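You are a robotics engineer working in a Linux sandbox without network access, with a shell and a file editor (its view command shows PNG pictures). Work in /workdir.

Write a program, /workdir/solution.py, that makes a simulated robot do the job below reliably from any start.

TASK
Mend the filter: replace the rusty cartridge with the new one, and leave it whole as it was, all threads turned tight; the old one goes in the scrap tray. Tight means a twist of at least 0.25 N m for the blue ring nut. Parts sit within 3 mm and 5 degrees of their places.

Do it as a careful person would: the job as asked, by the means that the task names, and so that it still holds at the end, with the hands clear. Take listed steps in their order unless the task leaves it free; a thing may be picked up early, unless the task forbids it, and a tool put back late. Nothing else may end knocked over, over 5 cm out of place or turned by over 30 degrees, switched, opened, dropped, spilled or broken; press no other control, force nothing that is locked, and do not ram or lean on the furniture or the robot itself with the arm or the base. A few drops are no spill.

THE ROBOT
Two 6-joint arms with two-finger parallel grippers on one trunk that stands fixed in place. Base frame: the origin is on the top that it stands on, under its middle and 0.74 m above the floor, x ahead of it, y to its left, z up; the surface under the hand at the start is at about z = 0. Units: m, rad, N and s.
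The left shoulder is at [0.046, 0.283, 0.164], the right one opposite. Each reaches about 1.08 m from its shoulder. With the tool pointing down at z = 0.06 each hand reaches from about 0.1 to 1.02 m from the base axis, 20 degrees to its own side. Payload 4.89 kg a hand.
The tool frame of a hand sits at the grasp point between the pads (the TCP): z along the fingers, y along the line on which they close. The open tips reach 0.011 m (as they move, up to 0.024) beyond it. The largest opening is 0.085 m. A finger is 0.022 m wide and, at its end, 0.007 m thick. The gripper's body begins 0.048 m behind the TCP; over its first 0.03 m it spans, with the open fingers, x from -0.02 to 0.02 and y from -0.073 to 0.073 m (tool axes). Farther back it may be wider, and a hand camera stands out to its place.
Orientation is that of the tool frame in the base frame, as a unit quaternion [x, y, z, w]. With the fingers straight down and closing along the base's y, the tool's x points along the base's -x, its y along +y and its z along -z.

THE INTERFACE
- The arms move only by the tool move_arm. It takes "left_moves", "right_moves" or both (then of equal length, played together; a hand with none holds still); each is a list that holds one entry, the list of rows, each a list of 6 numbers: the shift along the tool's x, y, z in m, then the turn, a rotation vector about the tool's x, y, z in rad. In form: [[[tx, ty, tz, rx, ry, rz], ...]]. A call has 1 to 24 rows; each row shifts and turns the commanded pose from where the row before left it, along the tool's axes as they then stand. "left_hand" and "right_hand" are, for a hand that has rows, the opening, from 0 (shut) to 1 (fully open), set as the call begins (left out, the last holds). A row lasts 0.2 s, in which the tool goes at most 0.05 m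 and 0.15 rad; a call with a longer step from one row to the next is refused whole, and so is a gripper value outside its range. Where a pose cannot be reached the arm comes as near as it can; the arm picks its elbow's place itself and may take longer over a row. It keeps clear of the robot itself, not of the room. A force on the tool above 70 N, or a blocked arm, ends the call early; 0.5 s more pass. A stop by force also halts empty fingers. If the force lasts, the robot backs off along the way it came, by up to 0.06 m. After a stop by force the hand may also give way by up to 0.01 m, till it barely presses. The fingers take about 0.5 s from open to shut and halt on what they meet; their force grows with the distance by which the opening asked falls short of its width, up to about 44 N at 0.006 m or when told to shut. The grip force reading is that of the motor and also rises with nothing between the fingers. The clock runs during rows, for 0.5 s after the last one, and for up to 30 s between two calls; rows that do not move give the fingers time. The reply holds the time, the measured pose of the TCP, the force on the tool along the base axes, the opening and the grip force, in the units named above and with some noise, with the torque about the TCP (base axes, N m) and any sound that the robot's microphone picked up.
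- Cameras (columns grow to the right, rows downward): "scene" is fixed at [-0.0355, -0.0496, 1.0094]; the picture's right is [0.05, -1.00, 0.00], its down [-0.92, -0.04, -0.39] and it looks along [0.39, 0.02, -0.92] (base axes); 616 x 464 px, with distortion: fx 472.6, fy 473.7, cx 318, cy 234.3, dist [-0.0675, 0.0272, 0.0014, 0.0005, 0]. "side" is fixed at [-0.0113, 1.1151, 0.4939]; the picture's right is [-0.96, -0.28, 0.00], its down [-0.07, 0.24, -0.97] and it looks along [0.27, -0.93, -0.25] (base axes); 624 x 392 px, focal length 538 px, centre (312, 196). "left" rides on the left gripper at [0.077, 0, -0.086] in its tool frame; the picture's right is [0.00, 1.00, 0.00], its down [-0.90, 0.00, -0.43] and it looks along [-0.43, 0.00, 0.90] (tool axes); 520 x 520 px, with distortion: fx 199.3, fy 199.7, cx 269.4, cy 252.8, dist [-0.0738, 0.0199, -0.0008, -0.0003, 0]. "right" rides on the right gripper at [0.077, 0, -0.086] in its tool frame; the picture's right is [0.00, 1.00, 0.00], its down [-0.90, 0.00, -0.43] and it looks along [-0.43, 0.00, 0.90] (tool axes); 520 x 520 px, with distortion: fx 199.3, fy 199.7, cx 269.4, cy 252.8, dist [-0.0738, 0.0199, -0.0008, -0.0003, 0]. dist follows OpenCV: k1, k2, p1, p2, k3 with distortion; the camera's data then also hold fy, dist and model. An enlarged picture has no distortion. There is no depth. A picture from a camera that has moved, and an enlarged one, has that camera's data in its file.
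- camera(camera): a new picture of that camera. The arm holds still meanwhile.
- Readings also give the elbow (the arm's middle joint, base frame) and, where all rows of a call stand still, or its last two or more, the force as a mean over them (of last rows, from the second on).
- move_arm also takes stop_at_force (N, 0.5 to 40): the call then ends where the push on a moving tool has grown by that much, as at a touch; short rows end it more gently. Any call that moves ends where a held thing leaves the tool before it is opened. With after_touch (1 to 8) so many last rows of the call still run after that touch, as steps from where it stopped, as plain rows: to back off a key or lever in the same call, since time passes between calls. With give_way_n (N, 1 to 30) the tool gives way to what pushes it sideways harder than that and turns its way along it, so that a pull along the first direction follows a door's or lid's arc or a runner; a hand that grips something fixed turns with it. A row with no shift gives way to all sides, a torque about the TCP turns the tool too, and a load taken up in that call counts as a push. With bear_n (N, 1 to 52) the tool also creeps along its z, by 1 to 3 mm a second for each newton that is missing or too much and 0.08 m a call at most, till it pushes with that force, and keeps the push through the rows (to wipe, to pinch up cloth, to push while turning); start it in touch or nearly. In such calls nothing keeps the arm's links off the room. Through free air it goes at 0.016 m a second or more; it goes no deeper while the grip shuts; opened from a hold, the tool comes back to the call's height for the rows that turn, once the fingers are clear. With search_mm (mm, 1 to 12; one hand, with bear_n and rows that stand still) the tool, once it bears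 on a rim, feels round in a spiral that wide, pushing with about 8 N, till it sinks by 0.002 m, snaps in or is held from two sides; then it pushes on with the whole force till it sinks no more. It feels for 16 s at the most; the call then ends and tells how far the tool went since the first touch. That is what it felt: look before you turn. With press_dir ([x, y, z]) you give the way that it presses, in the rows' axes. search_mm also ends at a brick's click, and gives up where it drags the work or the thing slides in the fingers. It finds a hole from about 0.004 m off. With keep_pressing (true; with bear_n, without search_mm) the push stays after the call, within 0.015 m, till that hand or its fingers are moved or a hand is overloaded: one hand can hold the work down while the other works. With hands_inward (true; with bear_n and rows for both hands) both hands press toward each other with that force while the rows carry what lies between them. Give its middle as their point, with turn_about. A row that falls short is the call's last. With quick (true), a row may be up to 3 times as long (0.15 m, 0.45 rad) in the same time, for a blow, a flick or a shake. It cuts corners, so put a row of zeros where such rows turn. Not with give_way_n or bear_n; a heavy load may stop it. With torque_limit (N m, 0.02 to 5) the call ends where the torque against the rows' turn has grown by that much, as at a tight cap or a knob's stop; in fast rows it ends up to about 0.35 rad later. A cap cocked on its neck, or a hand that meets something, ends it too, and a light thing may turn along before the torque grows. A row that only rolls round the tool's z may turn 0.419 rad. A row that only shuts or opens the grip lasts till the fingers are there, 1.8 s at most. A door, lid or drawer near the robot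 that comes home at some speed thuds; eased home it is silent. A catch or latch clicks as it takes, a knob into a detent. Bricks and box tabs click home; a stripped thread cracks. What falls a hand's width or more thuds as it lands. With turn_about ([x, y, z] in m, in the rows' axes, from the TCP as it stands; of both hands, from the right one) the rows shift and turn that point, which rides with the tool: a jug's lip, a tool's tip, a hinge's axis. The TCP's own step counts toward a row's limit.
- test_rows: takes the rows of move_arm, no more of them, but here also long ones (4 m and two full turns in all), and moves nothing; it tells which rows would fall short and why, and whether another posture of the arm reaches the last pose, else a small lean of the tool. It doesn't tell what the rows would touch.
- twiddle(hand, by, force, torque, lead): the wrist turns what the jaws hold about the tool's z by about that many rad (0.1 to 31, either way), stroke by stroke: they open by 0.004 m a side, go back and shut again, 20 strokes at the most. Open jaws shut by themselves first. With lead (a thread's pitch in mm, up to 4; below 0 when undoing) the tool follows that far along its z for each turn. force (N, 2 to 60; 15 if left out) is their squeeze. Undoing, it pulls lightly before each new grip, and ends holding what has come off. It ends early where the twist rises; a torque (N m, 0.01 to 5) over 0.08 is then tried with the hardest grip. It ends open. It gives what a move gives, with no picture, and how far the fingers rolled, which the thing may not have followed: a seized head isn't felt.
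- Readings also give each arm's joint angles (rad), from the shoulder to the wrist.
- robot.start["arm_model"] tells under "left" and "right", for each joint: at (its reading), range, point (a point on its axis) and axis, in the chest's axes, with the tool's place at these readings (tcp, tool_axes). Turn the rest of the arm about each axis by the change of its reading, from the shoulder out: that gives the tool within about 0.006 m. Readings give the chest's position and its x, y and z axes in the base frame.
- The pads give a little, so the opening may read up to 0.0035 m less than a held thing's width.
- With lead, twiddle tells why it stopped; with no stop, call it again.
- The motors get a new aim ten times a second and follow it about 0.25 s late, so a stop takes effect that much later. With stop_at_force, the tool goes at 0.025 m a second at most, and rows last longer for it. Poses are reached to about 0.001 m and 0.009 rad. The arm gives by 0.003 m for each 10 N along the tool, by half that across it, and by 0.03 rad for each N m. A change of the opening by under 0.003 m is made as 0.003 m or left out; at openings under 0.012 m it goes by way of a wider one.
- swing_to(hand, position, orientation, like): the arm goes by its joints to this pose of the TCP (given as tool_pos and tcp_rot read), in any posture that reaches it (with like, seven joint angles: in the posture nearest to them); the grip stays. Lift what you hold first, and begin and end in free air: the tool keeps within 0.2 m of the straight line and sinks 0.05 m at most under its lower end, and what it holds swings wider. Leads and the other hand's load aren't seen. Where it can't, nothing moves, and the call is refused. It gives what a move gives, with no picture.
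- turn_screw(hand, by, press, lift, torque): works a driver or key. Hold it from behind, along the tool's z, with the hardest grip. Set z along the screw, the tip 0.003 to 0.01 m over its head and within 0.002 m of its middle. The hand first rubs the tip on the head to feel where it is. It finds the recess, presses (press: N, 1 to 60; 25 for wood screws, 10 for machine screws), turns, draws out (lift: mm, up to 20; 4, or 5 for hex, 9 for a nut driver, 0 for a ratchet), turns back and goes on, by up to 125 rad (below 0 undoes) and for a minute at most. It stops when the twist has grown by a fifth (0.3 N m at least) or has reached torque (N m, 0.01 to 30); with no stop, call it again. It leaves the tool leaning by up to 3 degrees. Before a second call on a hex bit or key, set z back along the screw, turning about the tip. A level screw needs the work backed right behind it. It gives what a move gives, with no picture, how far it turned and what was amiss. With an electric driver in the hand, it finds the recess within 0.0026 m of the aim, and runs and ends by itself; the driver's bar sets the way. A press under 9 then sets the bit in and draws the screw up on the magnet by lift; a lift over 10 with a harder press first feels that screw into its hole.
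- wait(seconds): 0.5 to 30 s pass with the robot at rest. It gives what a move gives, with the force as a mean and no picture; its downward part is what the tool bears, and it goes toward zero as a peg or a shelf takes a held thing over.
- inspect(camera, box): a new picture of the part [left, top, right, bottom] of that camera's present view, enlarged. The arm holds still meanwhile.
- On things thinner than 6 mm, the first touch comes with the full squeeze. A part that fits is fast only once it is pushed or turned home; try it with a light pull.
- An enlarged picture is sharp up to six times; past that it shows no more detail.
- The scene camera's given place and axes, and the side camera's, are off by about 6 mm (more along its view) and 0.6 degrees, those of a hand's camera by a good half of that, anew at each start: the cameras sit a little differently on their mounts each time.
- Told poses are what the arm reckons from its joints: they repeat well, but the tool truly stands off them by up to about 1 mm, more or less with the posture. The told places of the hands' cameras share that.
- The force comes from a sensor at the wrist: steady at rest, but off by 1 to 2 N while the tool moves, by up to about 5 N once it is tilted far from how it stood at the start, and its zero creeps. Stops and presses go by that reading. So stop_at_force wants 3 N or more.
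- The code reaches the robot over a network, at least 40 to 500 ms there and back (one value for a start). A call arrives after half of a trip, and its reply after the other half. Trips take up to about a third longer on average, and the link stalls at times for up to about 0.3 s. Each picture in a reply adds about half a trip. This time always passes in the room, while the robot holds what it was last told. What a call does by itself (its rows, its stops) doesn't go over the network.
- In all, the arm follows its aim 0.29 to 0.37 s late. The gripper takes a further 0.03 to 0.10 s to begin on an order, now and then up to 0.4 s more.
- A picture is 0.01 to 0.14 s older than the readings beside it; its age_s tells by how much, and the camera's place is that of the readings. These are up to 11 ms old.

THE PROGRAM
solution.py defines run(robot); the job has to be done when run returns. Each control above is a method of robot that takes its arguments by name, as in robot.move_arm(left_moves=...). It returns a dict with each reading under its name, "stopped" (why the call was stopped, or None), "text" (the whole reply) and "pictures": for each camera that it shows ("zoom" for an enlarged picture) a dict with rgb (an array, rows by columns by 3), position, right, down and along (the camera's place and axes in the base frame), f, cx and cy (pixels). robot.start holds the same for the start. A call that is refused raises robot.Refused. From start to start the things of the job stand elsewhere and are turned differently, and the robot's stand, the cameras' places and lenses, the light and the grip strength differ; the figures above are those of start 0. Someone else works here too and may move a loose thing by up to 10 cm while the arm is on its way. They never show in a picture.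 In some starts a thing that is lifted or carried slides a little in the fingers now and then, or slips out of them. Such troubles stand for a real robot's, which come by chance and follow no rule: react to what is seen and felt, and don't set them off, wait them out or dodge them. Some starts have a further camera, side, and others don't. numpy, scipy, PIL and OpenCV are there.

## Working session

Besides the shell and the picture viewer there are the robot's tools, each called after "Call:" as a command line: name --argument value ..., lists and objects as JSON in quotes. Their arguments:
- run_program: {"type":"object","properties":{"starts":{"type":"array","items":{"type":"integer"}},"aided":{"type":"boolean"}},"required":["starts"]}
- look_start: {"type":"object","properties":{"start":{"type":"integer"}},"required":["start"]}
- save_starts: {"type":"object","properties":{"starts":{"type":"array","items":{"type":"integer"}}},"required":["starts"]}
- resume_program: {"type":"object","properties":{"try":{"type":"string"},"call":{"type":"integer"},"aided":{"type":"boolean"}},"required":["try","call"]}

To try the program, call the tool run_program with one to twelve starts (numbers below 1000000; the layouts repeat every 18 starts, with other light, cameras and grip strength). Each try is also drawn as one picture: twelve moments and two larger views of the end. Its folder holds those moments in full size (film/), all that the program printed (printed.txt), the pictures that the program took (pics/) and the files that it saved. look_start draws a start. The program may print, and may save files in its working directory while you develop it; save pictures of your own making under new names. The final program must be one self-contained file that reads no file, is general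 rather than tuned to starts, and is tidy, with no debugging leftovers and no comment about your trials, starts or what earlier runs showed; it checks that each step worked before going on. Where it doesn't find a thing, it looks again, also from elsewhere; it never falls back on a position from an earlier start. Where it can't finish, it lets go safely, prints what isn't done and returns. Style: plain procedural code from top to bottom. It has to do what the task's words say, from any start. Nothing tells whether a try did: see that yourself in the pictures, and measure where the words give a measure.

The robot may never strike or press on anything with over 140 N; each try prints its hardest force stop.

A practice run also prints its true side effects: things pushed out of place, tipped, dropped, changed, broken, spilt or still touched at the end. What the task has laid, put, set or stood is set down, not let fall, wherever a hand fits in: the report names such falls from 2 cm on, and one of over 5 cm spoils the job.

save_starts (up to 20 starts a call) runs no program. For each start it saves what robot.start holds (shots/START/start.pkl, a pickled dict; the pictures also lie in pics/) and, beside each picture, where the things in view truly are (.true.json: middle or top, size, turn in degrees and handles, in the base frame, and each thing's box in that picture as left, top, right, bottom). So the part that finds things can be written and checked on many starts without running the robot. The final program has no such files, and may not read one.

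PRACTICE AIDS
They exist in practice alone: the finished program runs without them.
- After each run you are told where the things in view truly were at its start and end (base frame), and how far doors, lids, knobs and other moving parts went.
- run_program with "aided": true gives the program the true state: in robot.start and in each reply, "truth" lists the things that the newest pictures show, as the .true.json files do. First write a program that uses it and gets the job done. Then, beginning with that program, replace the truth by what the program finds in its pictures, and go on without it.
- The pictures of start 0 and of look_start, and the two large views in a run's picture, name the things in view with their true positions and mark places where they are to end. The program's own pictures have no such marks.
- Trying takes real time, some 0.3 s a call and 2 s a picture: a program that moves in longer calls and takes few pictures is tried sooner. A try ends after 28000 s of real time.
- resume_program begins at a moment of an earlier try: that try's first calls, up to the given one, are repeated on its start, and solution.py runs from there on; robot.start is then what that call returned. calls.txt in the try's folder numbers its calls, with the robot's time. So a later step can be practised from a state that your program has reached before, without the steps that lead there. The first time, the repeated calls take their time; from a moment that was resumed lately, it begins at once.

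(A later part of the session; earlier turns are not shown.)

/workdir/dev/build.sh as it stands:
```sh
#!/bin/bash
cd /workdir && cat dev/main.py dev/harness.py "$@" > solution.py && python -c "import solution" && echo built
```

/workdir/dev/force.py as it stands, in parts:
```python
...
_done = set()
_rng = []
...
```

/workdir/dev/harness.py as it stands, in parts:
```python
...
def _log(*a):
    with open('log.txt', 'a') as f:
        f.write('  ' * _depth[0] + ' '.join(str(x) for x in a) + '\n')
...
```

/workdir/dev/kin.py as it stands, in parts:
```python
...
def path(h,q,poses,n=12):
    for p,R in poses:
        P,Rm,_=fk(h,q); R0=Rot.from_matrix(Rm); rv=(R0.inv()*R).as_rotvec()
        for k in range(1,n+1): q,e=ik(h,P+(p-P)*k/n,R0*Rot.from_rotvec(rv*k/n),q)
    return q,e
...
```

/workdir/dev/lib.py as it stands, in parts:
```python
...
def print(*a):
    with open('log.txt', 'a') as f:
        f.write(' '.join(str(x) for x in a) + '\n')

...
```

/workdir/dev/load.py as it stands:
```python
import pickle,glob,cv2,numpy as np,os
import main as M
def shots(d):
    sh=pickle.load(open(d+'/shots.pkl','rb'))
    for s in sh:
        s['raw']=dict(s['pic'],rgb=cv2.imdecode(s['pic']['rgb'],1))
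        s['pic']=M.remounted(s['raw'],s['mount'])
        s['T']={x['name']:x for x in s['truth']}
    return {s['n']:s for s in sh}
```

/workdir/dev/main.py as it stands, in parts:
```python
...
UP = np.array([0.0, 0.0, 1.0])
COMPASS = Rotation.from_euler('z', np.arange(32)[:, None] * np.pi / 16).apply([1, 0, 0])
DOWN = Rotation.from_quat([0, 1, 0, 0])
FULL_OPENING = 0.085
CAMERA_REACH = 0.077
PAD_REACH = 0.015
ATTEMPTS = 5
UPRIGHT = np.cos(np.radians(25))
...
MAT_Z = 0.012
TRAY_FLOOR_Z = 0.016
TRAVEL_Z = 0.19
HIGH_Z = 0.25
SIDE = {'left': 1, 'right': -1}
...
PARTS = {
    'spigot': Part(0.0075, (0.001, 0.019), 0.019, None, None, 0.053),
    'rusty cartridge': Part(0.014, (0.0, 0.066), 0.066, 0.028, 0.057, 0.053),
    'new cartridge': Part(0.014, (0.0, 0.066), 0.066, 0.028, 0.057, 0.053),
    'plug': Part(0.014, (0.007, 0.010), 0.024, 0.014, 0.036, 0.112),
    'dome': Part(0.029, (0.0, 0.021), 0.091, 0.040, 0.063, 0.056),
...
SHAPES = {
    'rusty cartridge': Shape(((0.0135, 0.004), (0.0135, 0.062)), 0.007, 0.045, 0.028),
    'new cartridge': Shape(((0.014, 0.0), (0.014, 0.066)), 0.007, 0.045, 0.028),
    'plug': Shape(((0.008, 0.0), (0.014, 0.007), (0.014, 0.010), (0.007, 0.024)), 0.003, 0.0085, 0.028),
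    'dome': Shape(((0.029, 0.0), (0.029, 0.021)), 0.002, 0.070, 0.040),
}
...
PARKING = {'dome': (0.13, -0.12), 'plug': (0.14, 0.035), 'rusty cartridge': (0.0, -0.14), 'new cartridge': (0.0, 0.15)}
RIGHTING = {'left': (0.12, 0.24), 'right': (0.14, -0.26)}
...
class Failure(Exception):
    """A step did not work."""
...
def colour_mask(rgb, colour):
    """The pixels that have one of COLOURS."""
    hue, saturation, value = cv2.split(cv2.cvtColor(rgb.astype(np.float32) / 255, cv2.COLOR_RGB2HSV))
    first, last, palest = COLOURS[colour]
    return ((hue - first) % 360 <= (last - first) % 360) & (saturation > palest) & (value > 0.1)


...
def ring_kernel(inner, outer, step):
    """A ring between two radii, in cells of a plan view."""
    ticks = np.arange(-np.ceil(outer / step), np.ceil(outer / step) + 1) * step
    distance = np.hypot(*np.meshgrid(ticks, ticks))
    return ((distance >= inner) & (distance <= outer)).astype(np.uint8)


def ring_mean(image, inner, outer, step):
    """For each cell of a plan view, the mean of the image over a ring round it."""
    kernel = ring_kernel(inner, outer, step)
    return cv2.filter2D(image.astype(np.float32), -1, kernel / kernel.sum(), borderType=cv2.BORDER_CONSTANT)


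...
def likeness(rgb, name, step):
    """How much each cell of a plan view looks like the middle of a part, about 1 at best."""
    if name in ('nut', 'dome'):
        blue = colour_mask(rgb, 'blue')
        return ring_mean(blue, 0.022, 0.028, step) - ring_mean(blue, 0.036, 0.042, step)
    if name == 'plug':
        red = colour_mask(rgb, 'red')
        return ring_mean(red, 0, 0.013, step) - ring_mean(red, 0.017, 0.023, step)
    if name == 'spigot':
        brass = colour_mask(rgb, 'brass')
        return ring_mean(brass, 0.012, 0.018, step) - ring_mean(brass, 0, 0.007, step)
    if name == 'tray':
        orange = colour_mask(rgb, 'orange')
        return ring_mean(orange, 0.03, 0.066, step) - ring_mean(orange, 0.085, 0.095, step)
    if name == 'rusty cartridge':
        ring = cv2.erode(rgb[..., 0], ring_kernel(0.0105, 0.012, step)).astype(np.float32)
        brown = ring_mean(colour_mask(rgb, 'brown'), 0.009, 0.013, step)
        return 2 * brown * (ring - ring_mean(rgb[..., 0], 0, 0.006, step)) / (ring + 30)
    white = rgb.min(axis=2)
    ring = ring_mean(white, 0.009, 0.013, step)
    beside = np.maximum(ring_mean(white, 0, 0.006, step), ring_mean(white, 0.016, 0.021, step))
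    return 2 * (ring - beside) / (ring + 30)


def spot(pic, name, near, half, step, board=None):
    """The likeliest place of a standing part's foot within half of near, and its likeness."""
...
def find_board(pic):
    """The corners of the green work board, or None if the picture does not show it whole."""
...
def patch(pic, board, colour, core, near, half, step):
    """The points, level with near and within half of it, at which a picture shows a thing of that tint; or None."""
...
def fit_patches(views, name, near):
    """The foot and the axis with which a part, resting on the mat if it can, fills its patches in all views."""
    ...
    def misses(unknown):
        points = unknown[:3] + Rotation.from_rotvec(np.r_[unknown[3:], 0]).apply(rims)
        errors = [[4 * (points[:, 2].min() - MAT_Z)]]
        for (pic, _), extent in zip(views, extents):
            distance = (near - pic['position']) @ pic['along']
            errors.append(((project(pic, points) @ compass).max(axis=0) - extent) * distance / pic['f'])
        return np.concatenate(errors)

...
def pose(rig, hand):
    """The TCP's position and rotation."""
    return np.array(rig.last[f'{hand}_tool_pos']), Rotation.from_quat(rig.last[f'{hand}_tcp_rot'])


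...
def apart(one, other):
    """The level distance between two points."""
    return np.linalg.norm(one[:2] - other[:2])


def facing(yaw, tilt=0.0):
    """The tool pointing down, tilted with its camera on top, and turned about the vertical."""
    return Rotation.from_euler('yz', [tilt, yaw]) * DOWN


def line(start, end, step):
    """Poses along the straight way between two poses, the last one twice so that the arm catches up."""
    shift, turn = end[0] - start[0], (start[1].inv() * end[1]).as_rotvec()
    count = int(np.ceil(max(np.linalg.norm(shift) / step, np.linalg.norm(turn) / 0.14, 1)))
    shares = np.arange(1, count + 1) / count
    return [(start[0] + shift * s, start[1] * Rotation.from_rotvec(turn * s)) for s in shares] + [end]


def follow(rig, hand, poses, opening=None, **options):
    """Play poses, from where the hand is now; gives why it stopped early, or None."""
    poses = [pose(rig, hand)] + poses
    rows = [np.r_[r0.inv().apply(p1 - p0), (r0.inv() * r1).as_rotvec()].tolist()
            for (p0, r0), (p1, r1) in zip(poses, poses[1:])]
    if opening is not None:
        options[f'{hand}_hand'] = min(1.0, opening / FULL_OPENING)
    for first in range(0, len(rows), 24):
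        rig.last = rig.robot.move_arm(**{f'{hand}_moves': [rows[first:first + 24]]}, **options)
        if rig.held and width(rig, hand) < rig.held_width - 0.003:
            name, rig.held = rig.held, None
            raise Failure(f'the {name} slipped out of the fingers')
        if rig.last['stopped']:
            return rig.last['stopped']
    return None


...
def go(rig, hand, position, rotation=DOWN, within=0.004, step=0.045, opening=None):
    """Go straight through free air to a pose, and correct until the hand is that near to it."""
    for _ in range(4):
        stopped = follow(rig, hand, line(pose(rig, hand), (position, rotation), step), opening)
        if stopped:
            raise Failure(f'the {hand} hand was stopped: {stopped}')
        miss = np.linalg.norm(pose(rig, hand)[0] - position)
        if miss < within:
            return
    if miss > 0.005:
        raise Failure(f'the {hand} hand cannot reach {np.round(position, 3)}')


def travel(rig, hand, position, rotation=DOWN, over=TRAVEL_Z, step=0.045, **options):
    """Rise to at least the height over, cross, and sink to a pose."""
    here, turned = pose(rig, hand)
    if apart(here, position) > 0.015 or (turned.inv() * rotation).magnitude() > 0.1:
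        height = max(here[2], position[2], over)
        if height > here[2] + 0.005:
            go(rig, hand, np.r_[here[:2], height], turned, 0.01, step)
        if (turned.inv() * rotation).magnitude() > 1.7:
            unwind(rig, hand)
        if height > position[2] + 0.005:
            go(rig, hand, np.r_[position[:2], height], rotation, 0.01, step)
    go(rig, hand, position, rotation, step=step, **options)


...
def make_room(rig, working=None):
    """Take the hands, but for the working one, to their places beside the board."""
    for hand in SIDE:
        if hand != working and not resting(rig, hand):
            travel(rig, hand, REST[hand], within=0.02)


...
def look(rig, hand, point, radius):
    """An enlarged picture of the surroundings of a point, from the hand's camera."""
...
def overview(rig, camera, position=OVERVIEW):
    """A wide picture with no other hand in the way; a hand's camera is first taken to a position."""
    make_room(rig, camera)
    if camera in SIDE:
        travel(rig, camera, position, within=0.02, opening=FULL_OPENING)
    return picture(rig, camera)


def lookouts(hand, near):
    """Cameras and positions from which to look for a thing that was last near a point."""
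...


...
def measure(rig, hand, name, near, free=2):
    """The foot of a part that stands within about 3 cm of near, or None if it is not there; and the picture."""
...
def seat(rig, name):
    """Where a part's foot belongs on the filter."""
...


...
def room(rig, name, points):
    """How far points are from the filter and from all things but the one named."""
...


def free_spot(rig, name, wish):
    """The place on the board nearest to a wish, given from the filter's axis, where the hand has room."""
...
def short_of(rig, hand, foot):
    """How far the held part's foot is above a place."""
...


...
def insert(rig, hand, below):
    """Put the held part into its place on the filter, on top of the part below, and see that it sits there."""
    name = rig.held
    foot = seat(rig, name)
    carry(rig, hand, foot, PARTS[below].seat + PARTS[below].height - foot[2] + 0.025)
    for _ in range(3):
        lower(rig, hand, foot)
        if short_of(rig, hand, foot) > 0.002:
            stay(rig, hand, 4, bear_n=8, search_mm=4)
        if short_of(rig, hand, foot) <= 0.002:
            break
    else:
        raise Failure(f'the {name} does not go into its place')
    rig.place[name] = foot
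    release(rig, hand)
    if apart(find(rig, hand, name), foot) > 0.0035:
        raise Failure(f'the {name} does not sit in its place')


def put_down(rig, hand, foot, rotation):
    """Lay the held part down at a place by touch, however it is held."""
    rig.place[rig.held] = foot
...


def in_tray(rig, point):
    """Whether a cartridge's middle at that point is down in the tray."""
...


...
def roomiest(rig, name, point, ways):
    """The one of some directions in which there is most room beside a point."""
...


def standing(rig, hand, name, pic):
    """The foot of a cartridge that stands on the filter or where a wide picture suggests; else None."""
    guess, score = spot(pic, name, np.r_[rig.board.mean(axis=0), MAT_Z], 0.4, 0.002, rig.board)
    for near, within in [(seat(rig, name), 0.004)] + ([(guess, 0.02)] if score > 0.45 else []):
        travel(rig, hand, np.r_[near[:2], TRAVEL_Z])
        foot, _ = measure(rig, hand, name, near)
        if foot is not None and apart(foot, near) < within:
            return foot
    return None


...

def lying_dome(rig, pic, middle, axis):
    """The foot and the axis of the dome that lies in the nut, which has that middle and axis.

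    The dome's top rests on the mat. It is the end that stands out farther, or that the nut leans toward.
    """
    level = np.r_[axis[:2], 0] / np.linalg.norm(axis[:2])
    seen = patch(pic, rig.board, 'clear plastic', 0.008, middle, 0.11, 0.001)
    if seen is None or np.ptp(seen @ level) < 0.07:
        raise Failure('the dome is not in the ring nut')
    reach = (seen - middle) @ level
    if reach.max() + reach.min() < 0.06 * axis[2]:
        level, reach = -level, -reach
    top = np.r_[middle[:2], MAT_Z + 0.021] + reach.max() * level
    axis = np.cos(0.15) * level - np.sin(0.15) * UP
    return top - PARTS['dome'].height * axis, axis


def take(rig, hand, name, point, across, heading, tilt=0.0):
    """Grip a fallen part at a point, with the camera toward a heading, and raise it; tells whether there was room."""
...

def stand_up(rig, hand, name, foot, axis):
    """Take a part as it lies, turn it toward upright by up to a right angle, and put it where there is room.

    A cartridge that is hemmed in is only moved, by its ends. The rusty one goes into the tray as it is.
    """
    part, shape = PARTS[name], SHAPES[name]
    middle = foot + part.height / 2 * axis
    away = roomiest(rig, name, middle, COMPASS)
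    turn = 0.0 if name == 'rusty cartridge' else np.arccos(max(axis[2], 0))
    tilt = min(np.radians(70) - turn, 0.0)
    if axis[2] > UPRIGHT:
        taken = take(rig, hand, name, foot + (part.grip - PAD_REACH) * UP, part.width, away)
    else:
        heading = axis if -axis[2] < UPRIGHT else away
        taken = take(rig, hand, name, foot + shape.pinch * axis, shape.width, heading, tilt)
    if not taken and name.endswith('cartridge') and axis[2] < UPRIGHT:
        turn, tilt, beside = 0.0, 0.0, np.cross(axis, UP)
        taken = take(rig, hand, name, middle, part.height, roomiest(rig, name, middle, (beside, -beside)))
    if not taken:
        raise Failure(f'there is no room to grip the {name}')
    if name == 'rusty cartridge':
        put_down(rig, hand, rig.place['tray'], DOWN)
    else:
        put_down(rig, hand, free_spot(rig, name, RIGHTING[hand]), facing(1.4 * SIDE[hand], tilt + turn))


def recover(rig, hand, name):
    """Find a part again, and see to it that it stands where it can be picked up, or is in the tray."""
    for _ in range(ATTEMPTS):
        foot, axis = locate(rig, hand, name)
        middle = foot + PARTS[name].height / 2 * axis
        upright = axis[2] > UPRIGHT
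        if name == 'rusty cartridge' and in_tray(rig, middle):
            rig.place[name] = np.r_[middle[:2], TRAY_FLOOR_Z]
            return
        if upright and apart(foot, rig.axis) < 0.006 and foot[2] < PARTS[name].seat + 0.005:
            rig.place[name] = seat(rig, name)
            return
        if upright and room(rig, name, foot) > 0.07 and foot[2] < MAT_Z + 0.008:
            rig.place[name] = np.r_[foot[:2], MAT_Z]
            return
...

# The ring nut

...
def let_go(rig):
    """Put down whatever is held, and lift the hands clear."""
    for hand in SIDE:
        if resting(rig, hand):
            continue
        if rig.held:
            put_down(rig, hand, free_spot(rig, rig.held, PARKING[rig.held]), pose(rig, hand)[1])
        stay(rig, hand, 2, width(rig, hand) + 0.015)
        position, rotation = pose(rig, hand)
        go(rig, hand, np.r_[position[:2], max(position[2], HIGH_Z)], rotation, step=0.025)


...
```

```bash
cd /workdir && python - <<'EOF'
s=open('dev/main.py').read()
def rep(a,b,n=1):
    global s
    assert s.count(a)==n,(a,s.count(a))
    s=s.replace(a,b)
rep("((0.008, 0.0), (0.014, 0.007), (0.014, 0.010), (0.007, 0.024))","((0.0065, 0.0), (0.013, 0.007), (0.013, 0.010), (0.006, 0.024))")
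rep("""    if name == 'rusty cartridge':
        ring = cv2.erode(rgb[..., 0], ring_kernel(0.0105, 0.012, step)).astype(np.float32)
        brown = ring_mean(colour_mask(rgb, 'brown'), 0.009, 0.013, step)
""","""    brown = ring_mean(colour_mask(rgb, 'brown'), 0.009, 0.013, step)
    if name == 'rusty cartridge':
        ring = cv2.erode(rgb[..., 0], ring_kernel(0.0105, 0.012, step)).astype(np.float32)
""")
rep("return 2 * (ring - beside) / (ring + 30)","return 2 * (1 - brown) * (ring - beside) / (ring + 30)")
rep("errors = [[4 * (points[:, 2].min() - MAT_Z)]]","errors = [[4 * min(points[:, 2].min() - MAT_Z, 0.005)]]")
rep("""            name, rig.held = rig.held, None
""","""            name, rig.held = rig.held, None
            rig.place[name] = np.r_[pose(rig, hand)[0][:2], MAT_Z]
""")
rep("""    for _ in range(4):
        stopped = follow(rig, hand, line(pose(rig, hand), (position, rotation), step), opening)""","""    for _ in range(4):
        stopped = follow(rig, hand, line(pose(rig, hand), (position, rotation), step), opening)""")
rep("go(rig, hand, np.r_[here[:2], height], turned, 0.01, step)","go(rig, hand, np.r_[here[:2], height], turned, 0.03, step)")
rep("go(rig, hand, np.r_[position[:2], height], rotation, 0.01, step)","go(rig, hand, np.r_[position[:2], height], rotation, 0.03, step)")
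rep("travel(rig, camera, position, within=0.02, opening=FULL_OPENING)","travel(rig, camera, position, within=0.1, opening=FULL_OPENING)")
rep("go(rig, hand, np.r_[position[:2], max(position[2], HIGH_Z)], rotation, step=0.025)","go(rig, hand, np.r_[position[:2], max(position[2], HIGH_Z)], rotation, within=0.03, step=0.025)")
a=s.index('def standing('); b=s.index('def lying_dome(')
s=s[:a]+'''def nearer_hand(rig, hand, point):
    """That hand, or the other one if a point lies far on the other's side; the second is taken away."""
    if SIDE[hand] * point[1] < -0.12:
        hand = 'left' if hand == 'right' else 'right'
    make_room(rig, hand)
    return hand


def standing(rig, hand, name, pic):
    """The foot of a cartridge that stands on the filter or where a wide picture suggests; else None."""
    guess, score = spot(pic, name, np.r_[rig.board.mean(axis=0), MAT_Z], 0.4, 0.002, rig.board)
    for near, within in ([(guess, 0.02)] if score > 0.45 else []) + [(seat(rig, name), 0.004)]:
        viewer = nearer_hand(rig, hand, near)
        travel(rig, viewer, np.r_[near[:2], TRAVEL_Z], within=0.05)
        foot, _ = measure(rig, viewer, name, near)
        if foot is not None and apart(foot, near) < within:
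            return foot
    return None


def locate(rig, hand, name):
    """The foot and the axis of a part that stands or lies anywhere on the board."""
    core, level = SHAPES[name].core, np.r_[rig.board.mean(axis=0), MAT_Z + 0.015]
    for camera, position in lookouts(hand, rig.place[name]):
        pic = overview(rig, camera, position)
        foot = standing(rig, hand, name, pic) if name.endswith('cartridge') else None
        if foot is not None:
            return foot, UP
        seen = patch(pic, rig.board, name, core, level, 0.4, 0.002)
        if seen is not None:
            near = seen.mean(axis=0)
            return look_round(rig, nearer_hand(rig, hand, near), name, near)
    raise Failure(f'the {name} was not found')


def look_round(rig, hand, name, near):
    """The foot and the axis of a part that is near a point, from three views."""
    views = []
    for shift in ((0.0, -0.07), (-0.06, 0.0), (0.0, 0.07)):
        travel(rig, hand, np.r_[near[:2] + shift + (CAMERA_REACH, 0), HIGH_Z], over=HIGH_Z, within=0.1)
        pic = look(rig, hand, near, 0.12)
        seen = patch(pic, rig.board, name, SHAPES[name].core, near, 0.12, 0.001)
        if seen is not None:
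            views.append((pic, seen))
    if len(views) < 2:
        raise Failure(f'the {name} could not be measured')
    foot, axis = fit_patches(views, name, near)
    rise = np.mean(PARTS[name].band)
    middle = foot + rise * axis
    on_top = middle[2] > 0.085
    if name == 'plug':
        axis = UP if on_top or axis[2] > UPRIGHT else axis
    elif abs(axis[2]) > UPRIGHT:
        axis = UP
    elif on_top:
        axis = axis * np.sign(axis[2])
    elif name == 'dome':
        return lying_dome(rig, pic, middle, axis)
    else:
        axis = roomiest(rig, name, middle, (axis, -axis))
    return middle - rise * axis, axis


'''+s[b:]
a=s.index('def stand_up('); b=s.index('# The ring nut')
s=s[:a]+'''def stand_up(rig, hand, name, foot, axis):
    """Take a part as it lies, turn it toward upright by up to a right angle, and put it where there is room.

    The rusty cartridge goes into the tray as it is. A part that is hemmed in or out of reach is only moved.
    """
    part, shape = PARTS[name], SHAPES[name]
    middle = foot + part.height / 2 * axis
    away, taker = roomiest(rig, name, middle, COMPASS), nearer_hand(rig, hand, middle)
    turn = np.arccos(max(axis[2], 0)) if taker == hand and name != 'rusty cartridge' else 0.0
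    tilt = min(np.radians(70) - turn, 0.0)
    if axis[2] > UPRIGHT:
        taken = take(rig, taker, name, foot + (part.grip - PAD_REACH) * UP, part.width, away)
    else:
        heading = axis if -axis[2] < UPRIGHT else away
        taken = take(rig, taker, name, foot + shape.pinch * axis, shape.width, heading, tilt)
    if not taken and name != 'dome' and abs(axis[2]) < UPRIGHT:
        turn, beside = 0.0, np.cross(axis, UP)
        taken = take(rig, taker, name, middle, part.height, roomiest(rig, name, middle, (beside, -beside)))
    if not taken:
        raise Failure(f'there is no room to grip the {name}')
    if turn > 0:
        put_down(rig, hand, free_spot(rig, name, RIGHTING[hand]), facing(1.4 * SIDE[hand], tilt + turn))
    elif taker == hand and name == 'rusty cartridge':
        put_down(rig, hand, rig.place['tray'], DOWN)
    else:
        put_down(rig, taker, free_spot(rig, name, PARKING[name]), DOWN)


def recover(rig, hand, name):
    """Find a part again, and see to it that it stands where it can be picked up, or is in the tray."""
    for _ in range(ATTEMPTS):
        foot, axis = locate(rig, hand, name)
        middle = foot + PARTS[name].height / 2 * axis
        upright = axis[2] > UPRIGHT
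        if name == 'rusty cartridge' and in_tray(rig, middle):
            rig.place[name] = np.r_[middle[:2], TRAY_FLOOR_Z]
            return
        if upright and apart(foot, rig.axis) < 0.006 and foot[2] < PARTS[name].seat + 0.003:
            rig.place[name] = seat(rig, name)
            return
        rig.place[name] = np.r_[foot[:2], MAT_Z]
        on_mat = upright and foot[2] < MAT_Z + 0.008
        if on_mat and room(rig, name, foot) > 0.07 and nearer_hand(rig, hand, foot) == hand:
            return
        stand_up(rig, hand, name, foot, axis)
    raise Failure(f'the {name} could not be stood up')


'''+s[b:]
rep("""        if short_of(rig, hand, foot) <= 0.002:
            break""","""        if -0.005 < short_of(rig, hand, foot) <= 0.002:
            break""")
open('dev/main.py','w').write(s)
EOF
cd dev && python t_fit.py plug 021 024 | cut -d' ' -f1,2,4-20 | cut -c1-100; python t_fit.py dome 021 024 2>/dev/null| cut -c1-110;  python t_fit.py 'rusty cartridge' 024 | cut -c1-110; python t_fit.py 'new cartridge' 024 | cut -c1-110
```

```text
021_start38 146 true [0.373, -0.027, 0.024] 0 fit lean 0 err [-0.  -0.7 -0.3] [0. 0. 1.]
021_start38 174 true [0.454, -0.33, 0.024] 0 fit lean 0 err [-0.2 -0.5 -0.1] [-0.  0.  1.]
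021_start39 150 true [0.31, 0.071, 0.024] 0 fit lean 0 err [-1.1 -0.6 -0.2] [ 0. -0.  1.]
021_start39 171 true [0.311, 0.071, 0.024] 0 fit lean 3 err [-1.8  0.3  0.3] [-0.04  
021_start39 194 true [0.311, 0.07, 0.024] 0 fit lean 0 err [-1.1  0.1 -0.1] [-0. -0.  1.]
021_start39 220 true [0.399, -0.234, 0.024] 0 fit lean 0 err [-0.5  0.2 -0.1] [0. 0. 1.]
024_start42 148 true [0.342, 0.015, 0.033] 0 fit lean 164 err [ 1.1 -0.6 -7.9] [ 0.224 -0.149 -0.963
024_start42 198 true [0.458, -0.274, 0.023] 120 fit lean 132 err [ 0.5 -0.3  1.3] [ 0.055 -0.738
024_start42 228 true [0.455, -0.272, 0.024] 0 fit lean 0 err [-0.  -0.5 -0.1] [-0.  0. 
024_start44 266 true [0.392, 0.036, 0.025] 43 fit lean 34 err [ 0.5 -0.3  0.5] [0.024 0.564 0.825]
024_start44 293 true [0.45, -0.282, 0.024] 0 fit lean 0 err [ 0.2 -0.  -0.1] [-0.  0.
024_start45 207 true [0.388, 0.042, 0.024] 0 fit lean 0 err [ 0.9 -0.7 -1.1] [ 0. -0. 
024_start45 234 true [0.45, -0.29, 0.024] 0 fit lean 0 err [ 0.5 -0.6 -0.7] [-0. -0.  1.]
024_start46 149 true [0.361, 0.071, 0.024] 0 fit lean 0 err [-1.2  0.8 -0.2] [-0. -0.  1.]
024_start46 174 true [0.455, -0.229, 0.024] 0 fit lean 0 err [-1.1  0.2 -0.2] [ 0. -0. 
024_start46 421 true [0.299, 0.054, 0.129] 31 fit lean 21 err [-1.1  0.2  1.3] [0.299 0.204 0.932]
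024_start46 448 true [0.44, -0.219, 0.023] 120 fit lean 131 err [-1.   0.8  1.1] [ 0.297
024_start46 477 true [0.451, -0.216, 0.025] 43 fit lean 35 err [-0.9  0.   0.5] [-0.113 
024_start46 502 true [0.451, -0.218, 0.025] 43 fit lean 35 err [-0.7  0.4  0.6] [-0.289  0.495
024_start46 527 true [0.463, -0.218, 0.025] 44 fit lean 33 err [-0.7  0.2  0.5] [0.164 0.524 0.836]
024_start46 574 true [0.45, -0.216, 0.025] 43 fit lean 33 err [-0.6  0.1  0.5] [-0.449  0.298
024_start49 200 true [0.312, -0.027, 0.024] 0 fit lean 11 err [0.2 0.7 1. ] [0.048 0.192 0.98 ]
024_start49 225 true [0.389, -0.354, 0.024] 0 fit lean 6 err [ 0.7 -0.1  0.5] [-0.031  0.104
024_start50 245 true [0.327, -0.057, 0.026] 54 fit lean 44 err [-0.2  0.1 -0.9] [-0.02  -0.699 
021_start40 131 3 true [0.413, -0.043, 0.041] 92 fit lean 92 err [ 0.6  0.7 -0.6] [ 0.749 -0.662 -0.026]
021_start40 152 3 true [0.433, -0.059, 0.043] 118 fit lean 116 err [ 0.6  0.  -0.5] [ 0.672 -0.603 -0.431]
021_start40 180 3 true [0.445, -0.093, 0.023] 0 fit lean 180 err [ 0.9  0.6 -3.4] [ 0. -0. -1.]
024_start45 137 3 true [0.396, -0.083, 0.041] 90 fit lean 90 err [ 0.4 -1.1 -2.9] [ 0.829 -0.56   0.   ]
024_start45 166 3 true [0.429, -0.117, 0.023] 0 fit lean 180 err [ 0.1 -0.4 -6.9] [ 0.  0. -1.]
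024_start47 126 3 true [0.309, 0.002, 0.12] 39 fit lean 41 err [ 0.2 -0.6 -1.5] [ 0.598 -0.261  0.757]
024_start47 166 3 true [0.309, 0.002, 0.119] 39 fit lean 41 err [ 0.1 -0.8 -0.6] [ 0.594 -0.272  0.757]
024_start49 127 3 true [0.34, -0.124, 0.041] 91 fit lean 90 err [ 1.  -0.5 -0.2] [-0.794  0.608 -0.   ]
024_start49 156 3 true [0.383, -0.171, 0.023] 0 fit lean 180 err [ 0.3  0.1 -2.4] [ 0.  0. -1.]
024_start42 274 3 true [0.248, -0.04, 0.033] 104 fit lean 99 err [ 0.2 -0.4 -3.3] [-0.954 -0.256 -0.157]
024_start42 302 3 true [0.314, -0.221, 0.03] 90 fit lean 82 err [ 1.1 -2.4 -0.1] [-0.991 -0.024  0.134]
024_start45 282 3 true [0.259, -0.112, 0.026] 90 fit lean 90 err [ 0.4 -0.9 -1.4] [ 0.638  0.77  -0.   ]
024_start45 311 3 true [0.319, -0.221, 0.03] 90 fit lean 99 err [ 0.3 -2.  -0.2] [-0.988  0.026 -0.15 ]
024_start48 168 3 true [0.2, -0.043, 0.026] 89 fit lean 90 err [ 0.5 -2.1 -1.2] [-0.733 -0.681  0.   ]
024_start48 196 3 true [0.32, -0.223, 0.03] 90 fit lean 101 err [ 0.8 -4.7  1. ] [-0.982  0.031 -0.184]
024_start42 339 3 true [0.325, 0.121, 0.026] 90 fit lean 90 err [-0.8  0.3 -0.3] [-0.852 -0.524 -0.   ]
024_start42 364 3 true [0.432, 0.164, 0.026] 90 fit lean 90 err [-0.   0.2 -0.7] [-0.969  0.246  0.   ]
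024_start43 302 2 true [0.369, 0.296, 0.111] 0 fit lean 159 err [  1.2  -2.3 -32.2] [ 0.054 -0.348 -0.936]
024_start43 333 2 true [0.37, 0.297, 0.111] 0 fit lean 159 err [  0.5  -3.1 -31.8] [ 0.048 -0.359 -0.932]
024_start46 273 3 true [0.273, 0.248, 0.026] 90 fit lean 90 err [ 0.8 -0.3 -0.2] [-0.847  0.531  0.   ]
024_start46 312 3 true [0.419, 0.293, 0.092] 90 fit lean 90 err [ 1.3 -0.2 -1.9] [-0.986  0.167 -0.002]
024_start46 345 3 true [0.41, 0.249, 0.026] 90 fit lean 90 err [ 0.8 -0.6 -0.4] [-0.25  -0.968  0.   ]
024_start51 229 3 true [0.22, 0.099, 0.026] 90 fit lean 90 err [ 0.9 -0.7 -4.5] [-0.86  0.51 -0.  ]
024_start51 263 3 true [0.412, 0.195, 0.026] 90 fit lean 90 err [-1.9 -0.  -0.1] [0.249 0.968 0.   ]
024_start51 297 3 true [0.42, 0.183, 0.026] 90 fit lean 90 err [-2.1 -1.1 -0.4] [-0.088  0.996  0.   ]
```

```bash
cd /workdir/dev && python - <<'EOF'
# likeness of the new cartridge: the true one against the best elsewhere, on the wide pictures and close ones
import sys; sys.path.insert(0,'/workdir/dev')
import load,glob,numpy as np,main as M,main_v2 as O,re
rows=[]
for d in sorted(glob.glob('/workdir/runs/024*')+glob.glob('/workdir/runs/022*')):
    sh=load.shots(d); out=[]
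    for n,s in sh.items():
        if s['kind']!='camera': continue
        board=s['board'] if s['board'] is not None else M.find_board(s['pic'])
        if board is None: continue
        a=[X.spot(s['pic'],'new cartridge',np.r_[board.mean(0),.012],0.4,0.002,board) for X in (O,M)]
        if abs(a[0][1]-a[1][1])>0.02 or n<3: out.append('#%d %.2f(%.2f)>%.2f(%.2f)'%(n,a[0][1],a[0][0][1],a[1][1],a[1][0][1]))
    print(d[-8:],' '.join(out))
EOF
```

```text
start200 #144 0.30(-0.07)>0.28(-0.07) #167 0.41(-0.27)>0.26(-0.11)
start201 #150 0.38(0.00)>0.31(-0.04) #162 0.64(-0.06)>0.56(-0.06) #171 0.41(-0.17)>0.33(-0.04)
start202 #149 0.30(0.03)>0.27(0.03) #159 0.50(-0.20)>0.45(-0.13) #170 0.41(-0.17)>0.30(0.03)
start203 #146 0.38(-0.07)>0.33(-0.07) #166 0.39(-0.27)>0.27(-0.07)
start204 #149 0.35(-0.07)>0.31(-0.02) #159 0.51(-0.24)>0.48(-0.18) #168 0.39(-0.22)>0.29(-0.02)
start205 
start206 #164 0.42(-0.22)>0.30(-0.01)
start207 #145 0.32(-0.02)>0.29(-0.02) #166 0.38(-0.22)>0.26(-0.02)
_start42 #195 0.51(-0.08)>0.45(-0.21) #225 0.49(-0.08)>0.33(-0.20) #252 0.34(-0.02)>0.30(-0.02) #296 0.37(-0.05)>0.29(-0.02) #309 0.36(-0.02)>0.30(-0.02) #356 0.47(0.04)>0.37(-0.23)
_start43 #158 0.52(-0.20)>0.48(-0.06) #238 0.82(-0.18)>0.76(0.15) #286 0.50(0.13)>0.44(0.08) #294 0.48(0.08)>0.42(0.08) #317 0.49(0.13)>0.46(0.08) #325 0.46(0.08)>0.41(0.08) #348 0.54(0.13)>0.46(0.13) #356 0.48(0.08)>0.43(0.08)
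_start44 #145 0.37(-0.07)>0.34(-0.01) #157 0.50(-0.25)>0.47(-0.18) #166 0.39(-0.22)>0.31(-0.01) #263 0.75(-0.22)>0.67(0.00) #290 0.61(-0.22)>0.45(-0.19) #307 0.56(-0.22)>0.29(-0.01)
_start45 #134 0.36(0.01)>0.28(-0.03) #163 0.51(-0.01)>0.36(-0.06) #231 0.47(-0.08)>0.33(-0.07) #305 0.31(-0.07)>0.26(-0.07) #318 0.28(-0.07)>0.25(-0.07)
_start46 #171 0.49(-0.02)>0.40(0.05) #218 0.28(-0.01)>0.25(-0.06) #241 0.75(-0.17)>0.33(0.02) #265 0.52(0.08)>0.39(0.13) #304 0.52(0.08)>0.41(0.13) #337 0.57(0.11)>0.45(0.13) #418 0.31(0.09)>0.28(0.02) #446 0.56(0.02)>0.40(-0.15) #474 0.55(0.02)>0.44(-0.14) #499 0.45(-0.02)>0.38(-0.13) #524 0.44(-0.02)>0.41(-0.14) #571 0.46(-0.02)>0.27(0.15) #592 0.44(-0.02)>0.33(0.08) #613 0.46(-0.02)>0.30(0.08)
_start47 
_start48 #147 0.33(-0.05)>0.31(-0.05) #190 0.34(-0.05)>0.29(-0.05) #203 0.35(-0.07)>0.32(-0.05)
_start49 #124 0.41(-0.08)>0.30(-0.08) #153 0.49(-0.06)>0.31(-0.09) #222 0.50(-0.12)>0.22(0.06) #249 0.32(-0.11)>0.25(-0.10) #289 0.33(-0.27)>0.24(-0.07) #297 0.34(-0.27)>0.24(-0.07)
_start50 #147 0.35(-0.05)>0.27(-0.04) #188 0.35(-0.22)>0.23(-0.02) #196 0.36(-0.22)>0.25(-0.04) #242 0.65(-0.22)>0.61(0.01) #263 0.60(-0.22)>0.56(0.02) #284 0.55(-0.22)>0.50(0.02)
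_start51 #197 0.78(-0.22)>0.39(-0.00) #221 0.54(0.03)>0.35(0.08) #255 0.63(0.08)>0.43(0.08) #289 0.62(0.08)>0.42(0.08)
```

```bash
cd /workdir && cat >> dev/force.py <<'EOF'
_pick_up = pick_up
def pick_up(rig, hand, name):
    if _rng and name not in _done and apart(rig.place[name], rig.axis) > 0.1:
        _done.add(name)
        if _rng[0].random() < 0.25:
            _log('FORCED WRONG PLACE', name)
            rig.place[name] = free_spot(rig, None, rig.place[name][:2] - rig.axis[:2])
    return _pick_up(rig, hand, name)
EOF
sed -i "s/^_P = .*/_P = {'dome': 0.25, 'plug': 0.25, 'rusty cartridge': 0.5, 'new cartridge': 0.7}/" dev/force.py; dev/build.sh dev/force.py
```

```text
built
```

Call:
run_program --starts '[43,46,47,49,50,51,52,53,54,55]' --aided true

```text
start 43: the program ran to its end; ended at 892 s after 415 calls; force stops 0; side effects: none; picture: runs/026_start43/film.png
truly, at the start (base frame, m): new cartridge middle [0.179, 0.19, 0.045], turned 122.0 degrees; red end plug middle [0.25, 0.055, 0.124], turned -90.0 degrees; clear filter dome middle [0.25, 0.055, 0.1], turned -90.0 degrees; blue ring nut middle [0.25, 0.055, 0.058], turned -90.0 degrees; rusty cartridge middle [0.25, 0.055, 0.086], turned -90.0 degrees; scrap tray top [0.255, -0.17, 0.016], turned -90.0 degrees; water filter leaflet middle [0.572, 0.055, 0.133], turned -90.0 degrees; boot dryer key middle [0.586, 0.79, 0.19], slid to -0.0 (shut 0.0, open 0.004)
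truly, at the end (base frame, m): new cartridge middle [0.25, 0.055, 0.086], turned 35.0 degrees; red end plug middle [0.25, 0.055, 0.124], turned -92.0 degrees; clear filter dome middle [0.25, 0.054, 0.099], turned -89.0 degrees; blue ring nut middle [0.25, 0.055, 0.058], turned 49.0 degrees; rusty cartridge middle [0.265, -0.173, 0.049], turned -89.0 degrees; scrap tray top [0.255, -0.17, 0.016], turned -90.0 degrees; scrap tray middle [0.255, -0.17, 0.027], turned -90.0 degrees
truly, parts that move: boot dryer key slides from 0 (shut) to 4 (open) mm: -0 at the start, -0 to -0 on the way, -0 at the end
Trouble: the new cartridge does not go into its place
Trouble: the new cartridge slipped out of the fingers
Trouble: the new cartridge slipped out of the fingers

start 46: the program ran to its end; ended at 809 s after 399 calls; force stops 0; side effects: none; picture: runs/026_start46/film.png
truly, at the start (base frame, m): new cartridge middle [0.263, 0.248, 0.045], turned -66.0 degrees; red end plug middle [0.3, 0.055, 0.124], turned -90.0 degrees; clear filter dome middle [0.3, 0.055, 0.1], turned -90.0 degrees; blue ring nut middle [0.3, 0.055, 0.058], turned -90.0 degrees; rusty cartridge middle [0.3, 0.055, 0.086], turned -90.0 degrees; scrap tray top [0.305, -0.17, 0.016], turned -90.0 degrees; water filter leaflet middle [0.622, 0.055, 0.133], turned -90.0 degrees; water filter work board middle [0.35, 0.055, 0.011], turned -90.0 degrees; brass filter head middle [0.3, 0.055, 0.042], turned -90.0 degrees; scrap tray middle [0.305, -0.17, 0.027], turned -90.0 degrees
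truly, at the end (base frame, m): new cartridge middle [0.3, 0.054, 0.086], turned -72.0 degrees; red end plug middle [0.3, 0.054, 0.124], turned -7.0 degrees; clear filter dome middle [0.3, 0.054, 0.099], turned -85.0 degrees; blue ring nut middle [0.3, 0.054, 0.058], turned 45.0 degrees; rusty cartridge middle [0.314, -0.17, 0.049], turned -89.0 degrees; scrap tray top [0.305, -0.17, 0.016], turned -90.0 degrees; scrap tray middle [0.305, -0.17, 0.027], turned -90.0 degrees
Trouble: the plug slipped out of the fingers
Trouble: the new cartridge slipped out of the fingers

start 47: the program ran to its end; ended at 683 s after 381 calls; force stops 0; side effects: none; picture: runs/026_start47/film.png
truly, at the start (base frame, m): new cartridge middle [0.245, 0.198, 0.045], turned 157.0 degrees; red end plug middle [0.3, 0.005, 0.124], turned -90.0 degrees; clear filter dome middle [0.3, 0.005, 0.1], turned -90.0 degrees; blue ring nut middle [0.3, 0.005, 0.058], turned -90.0 degrees; rusty cartridge middle [0.3, 0.005, 0.086], turned -90.0 degrees; scrap tray top [0.305, -0.22, 0.016], turned -90.0 degrees; water filter leaflet middle [0.622, 0.005, 0.133], turned -90.0 degrees; water filter work board middle [0.35, 0.005, 0.011], turned -90.0 degrees; scrap tray middle [0.305, -0.22, 0.027], turned -90.0 degrees; brass filter head middle [0.3, 0.005, 0.042], turned -90.0 degrees
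truly, at the end (base frame, m): new cartridge middle [0.3, 0.005, 0.086], turned -143.0 degrees; red end plug middle [0.3, 0.005, 0.124], turned -93.0 degrees; clear filter dome middle [0.3, 0.005, 0.1], turned 16.0 degrees; blue ring nut middle [0.3, 0.005, 0.066], turned 73.0 degrees; rusty cartridge middle [0.313, -0.22, 0.049], turned -94.0 degrees; scrap tray top [0.305, -0.22, 0.016], turned -90.0 degrees; scrap tray middle [0.305, -0.22, 0.027], turned -90.0 degrees
Trouble: the dome slipped out of the fingers
Trouble: the new cartridge slipped out of the fingers
Trouble: the dome slipped out of the fingers
Trouble: the dome is not in the ring nut
Trouble: the dome is not in the ring nut
Trouble: the dome is not in the ring nut
Trouble: the dome is not in the ring nut
Not done: fit the dome; screw the ring nut tight

start 49: the program ran to its end; ended at 1044 s after 561 calls; force stops 0; side effects: none; picture: runs/026_start49/film.png
truly, at the start (base frame, m): new cartridge middle [0.248, 0.223, 0.045], turned -148.0 degrees; red end plug middle [0.25, -0.045, 0.124], turned -90.0 degrees; clear filter dome middle [0.25, -0.045, 0.1], turned -90.0 degrees; blue ring nut middle [0.25, -0.045, 0.058], turned -90.0 degrees; rusty cartridge middle [0.25, -0.045, 0.086], turned -90.0 degrees; scrap tray top [0.255, -0.27, 0.016], turned -90.0 degrees; water filter leaflet middle [0.581, -0.01, 0.133], turned -90.0 degrees; brass filter head middle [0.25, -0.045, 0.042], turned -90.0 degrees; water filter work board middle [0.3, -0.045, 0.011], turned -90.0 degrees; scrap tray middle [0.255, -0.27, 0.027], turned -90.0 degrees
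truly, at the end (base frame, m): new cartridge middle [0.251, -0.045, 0.086], turned -47.0 degrees; red end plug middle [0.252, -0.046, 0.124], turned 73.0 degrees; clear filter dome middle [0.251, -0.045, 0.099], turned 42.0 degrees; blue ring nut middle [0.251, -0.045, 0.058], turned -174.0 degrees; rusty cartridge middle [0.266, -0.273, 0.049], turned -89.0 degrees; scrap tray top [0.256, -0.27, 0.016], turned -90.0 degrees; scrap tray middle [0.256, -0.27, 0.027], turned -90.0 degrees
Trouble: the plug slipped out of the fingers
Trouble: the new cartridge slipped out of the fingers
Trouble: the new cartridge slipped out of the fingers
Trouble: the dome slipped out of the fingers

start 50: the program ran to its end; ended at 457 s after 250 calls; force stops 0; side effects: inlet rusty on the floor; picture: runs/026_start50/film.png
truly, at the start (base frame, m): new cartridge middle [0.249, 0.212, 0.045], turned 101.0 degrees; red end plug middle [0.3, 0.005, 0.124], turned -90.0 degrees; clear filter dome middle [0.3, 0.005, 0.1], turned -90.0 degrees; blue ring nut middle [0.3, 0.005, 0.058], turned -90.0 degrees; rusty cartridge middle [0.3, 0.005, 0.086], turned -90.0 degrees; scrap tray top [0.305, -0.22, 0.016], turned -90.0 degrees; water filter leaflet middle [0.628, 0.005, 0.133], turned -89.0 degrees; scrap tray middle [0.305, -0.22, 0.027], turned -90.0 degrees; water filter work board middle [0.35, 0.005, 0.011], turned -90.0 degrees; brass filter head middle [0.3, 0.005, 0.042], turned -90.0 degrees
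truly, at the end (base frame, m): new cartridge middle [0.249, 0.212, 0.045], turned 101.0 degrees; red end plug middle [0.44, 0.04, 0.024], turned -89.0 degrees; clear filter dome middle [0.429, -0.115, 0.058], turned -89.0 degrees; blue ring nut middle [0.429, -0.115, 0.023], turned -34.0 degrees; rusty cartridge middle [-0.112, -0.304, -0.726], turned 56.0 degrees; scrap tray top [0.305, -0.22, 0.016], turned -90.0 degrees; scrap tray middle [0.305, -0.22, 0.027], turned -90.0 degrees
Trouble: the rusty cartridge slipped out of the fingers
Trouble: the rusty cartridge was not found
Trouble: the rusty cartridge was not found
Trouble: the rusty cartridge was not found
Trouble: the rusty cartridge was not found
Not done: put the rusty cartridge in the tray; fit the new cartridge; fit the plug; fit the dome; screw the ring nut tight

start 51: the program ran to its end; ended at 472 s after 272 calls; force stops 0; side effects: none; picture: runs/026_start51/film.png
truly, at the start (base frame, m): new cartridge middle [0.226, 0.263, 0.045], turned -131.0 degrees; red end plug middle [0.3, 0.005, 0.124], turned -90.0 degrees; clear filter dome middle [0.3, 0.005, 0.1], turned -90.0 degrees; blue ring nut middle [0.3, 0.005, 0.058], turned -90.0 degrees; rusty cartridge middle [0.3, 0.005, 0.086], turned -90.0 degrees; scrap tray top [0.305, -0.22, 0.016], turned -90.0 degrees; water filter leaflet middle [0.622, 0.005, 0.133], turned -90.0 degrees; scrap tray middle [0.305, -0.22, 0.027], turned -90.0 degrees; water filter work board middle [0.35, 0.005, 0.011], turned -90.0 degrees; brass filter head middle [0.3, 0.005, 0.042], turned -90.0 degrees
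truly, at the end (base frame, m): new cartridge middle [0.054, 0.024, 0.014], turned 23.0 degrees; red end plug middle [0.435, 0.045, 0.024], turned -89.0 degrees; clear filter dome middle [0.43, -0.116, 0.058], turned -88.0 degrees; blue ring nut middle [0.43, -0.116, 0.023], turned -31.0 degrees; rusty cartridge middle [0.314, -0.219, 0.049], turned -90.0 degrees; scrap tray top [0.305, -0.22, 0.016], turned -90.0 degrees; scrap tray middle [0.305, -0.22, 0.027], turned -90.0 degrees
Trouble: the new cartridge slipped out of the fingers
Trouble: the new cartridge was not found
Trouble: the new cartridge was not found
Trouble: the new cartridge was not found
Trouble: the new cartridge was not found
Not done: fit the new cartridge; fit the plug; fit the dome; screw the ring nut tight

start 52: the program ran to its end; ended at 741 s after 383 calls; force stops 0; side effects: none; picture: runs/026_start52/film.png
truly, at the start (base frame, m): new cartridge middle [0.242, 0.205, 0.045], turned 97.0 degrees; red end plug middle [0.25, 0.055, 0.124], turned -90.0 degrees; clear filter dome middle [0.25, 0.055, 0.1], turned -90.0 degrees; blue ring nut middle [0.25, 0.055, 0.058], turned -90.0 degrees; rusty cartridge middle [0.25, 0.055, 0.086], turned -90.0 degrees; scrap tray top [0.255, -0.17, 0.016], turned -90.0 degrees; water filter leaflet middle [0.574, 0.05, 0.133], turned -90.0 degrees; scrap tray middle [0.255, -0.17, 0.027], turned -90.0 degrees; water filter work board middle [0.3, 0.055, 0.011], turned -90.0 degrees
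truly, at the end (base frame, m): new cartridge middle [0.25, 0.056, 0.086], turned -163.0 degrees; red end plug middle [0.25, 0.056, 0.124], turned -89.0 degrees; clear filter dome middle [0.25, 0.056, 0.099], turned -88.0 degrees; blue ring nut middle [0.25, 0.056, 0.058], turned 47.0 degrees; rusty cartridge middle [0.264, -0.168, 0.049], turned -89.0 degrees; scrap tray top [0.255, -0.169, 0.016], turned -90.0 degrees; scrap tray middle [0.255, -0.169, 0.027], turned -90.0 degrees
Trouble: the new cartridge slipped out of the fingers

start 53: the program ran to its end; ended at 631 s after 330 calls; force stops 0; side effects: inlet head was pushed out of place; picture: runs/026_start53/film.png
truly, at the start (base frame, m): new cartridge middle [0.226, 0.193, 0.045], turned 16.0 degrees; red end plug middle [0.3, 0.005, 0.124], turned -90.0 degrees; clear filter dome middle [0.3, 0.005, 0.1], turned -90.0 degrees; blue ring nut middle [0.3, 0.005, 0.058], turned -90.0 degrees; rusty cartridge middle [0.3, 0.005, 0.086], turned -90.0 degrees; scrap tray top [0.305, -0.22, 0.016], turned -90.0 degrees; water filter leaflet middle [0.624, 0.015, 0.133], turned -90.0 degrees; water filter work board middle [0.35, 0.005, 0.011], turned -90.0 degrees; brass filter head middle [0.3, 0.005, 0.042], turned -90.0 degrees; scrap tray middle [0.305, -0.22, 0.027], turned -90.0 degrees
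truly, at the end (base frame, m): new cartridge middle [0.431, -0.115, 0.086], turned 14.0 degrees; red end plug middle [0.432, -0.115, 0.124], turned -117.0 degrees; clear filter dome middle [0.432, -0.115, 0.1], turned -92.0 degrees; blue ring nut middle [0.431, -0.115, 0.066], turned -41.0 degrees; rusty cartridge middle [0.314, -0.221, 0.049], turned -89.0 degrees; scrap tray top [0.305, -0.22, 0.016], turned -90.0 degrees; scrap tray middle [0.305, -0.22, 0.027], turned -90.0 degrees; brass filter head middle [0.431, -0.115, 0.042], turned -90.0 degrees
Trouble: the new cartridge does not go into its place
Trouble: there is nothing under the dome
Trouble: the dome is not in the ring nut
Trouble: the dome is not in the ring nut
Trouble: the dome is not in the ring nut
Trouble: the dome is not in the ring nut
Not done: fit the dome; screw the ring nut tight

start 54: the program ran to its end; ended at 672 s after 360 calls; force stops 0; side effects: inlet fresh on the floor; picture: runs/026_start54/film.png
truly, at the start (base frame, m): new cartridge middle [0.236, 0.162, 0.045], turned 150.0 degrees; red end plug middle [0.25, 0.005, 0.124], turned -90.0 degrees; clear filter dome middle [0.25, 0.005, 0.1], turned -90.0 degrees; blue ring nut middle [0.25, 0.005, 0.058], turned -90.0 degrees; rusty cartridge middle [0.25, 0.005, 0.086], turned -90.0 degrees; scrap tray top [0.255, -0.22, 0.016], turned -90.0 degrees; water filter leaflet middle [0.579, 0.039, 0.133], turned -90.0 degrees; water filter work board middle [0.3, 0.005, 0.011], turned -90.0 degrees
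truly, at the end (base frame, m): new cartridge middle [-0.146, 0.058, -0.707], turned 106.0 degrees; red end plug middle [0.39, 0.041, 0.024], turned -94.0 degrees; clear filter dome middle [0.38, -0.115, 0.058], turned 50.0 degrees; blue ring nut middle [0.38, -0.114, 0.023], turned 103.0 degrees; rusty cartridge middle [0.261, -0.219, 0.049], turned -88.0 degrees; scrap tray top [0.255, -0.22, 0.016], turned -90.0 degrees; scrap tray middle [0.255, -0.22, 0.027], turned -90.0 degrees
Trouble: the dome slipped out of the fingers
Trouble: the new cartridge slipped out of the fingers
Trouble: the new cartridge could not be measured
Trouble: the new cartridge could not be measured
Trouble: the new cartridge could not be measured
Trouble: the new cartridge could not be measured
Not done: fit the new cartridge; fit the plug; fit the dome; screw the ring nut tight

start 55: the program ran to its end; ended at 772 s after 364 calls; force stops 0; side effects: none; picture: runs/026_start55/film.png
truly, at the start (base frame, m): new cartridge middle [0.222, 0.195, 0.045], turned -8.0 degrees; red end plug middle [0.3, 0.005, 0.124], turned -90.0 degrees; clear filter dome middle [0.3, 0.005, 0.1], turned -90.0 degrees; blue ring nut middle [0.3, 0.005, 0.058], turned -90.0 degrees; rusty cartridge middle [0.3, 0.005, 0.086], turned -90.0 degrees; scrap tray top [0.305, -0.22, 0.016], turned -90.0 degrees; water filter leaflet middle [0.632, 0.016, 0.133], turned -90.0 degrees; water filter work board middle [0.35, 0.005, 0.011], turned -90.0 degrees; brass filter head middle [0.3, 0.005, 0.042], turned -90.0 degrees; scrap tray middle [0.305, -0.22, 0.027], turned -90.0 degrees
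truly, at the end (base frame, m): new cartridge middle [0.301, 0.005, 0.086], turned -9.0 degrees; red end plug middle [0.301, 0.004, 0.124], turned -92.0 degrees; clear filter dome middle [0.301, 0.004, 0.099], turned -91.0 degrees; blue ring nut middle [0.3, 0.005, 0.058], turned 50.0 degrees; rusty cartridge middle [0.317, -0.224, 0.03], turned -90.0 degrees; scrap tray top [0.305, -0.22, 0.016], turned -90.0 degrees; scrap tray middle [0.305, -0.22, 0.027], turned -90.0 degrees
Trouble: the rusty cartridge slipped out of the fingers
```

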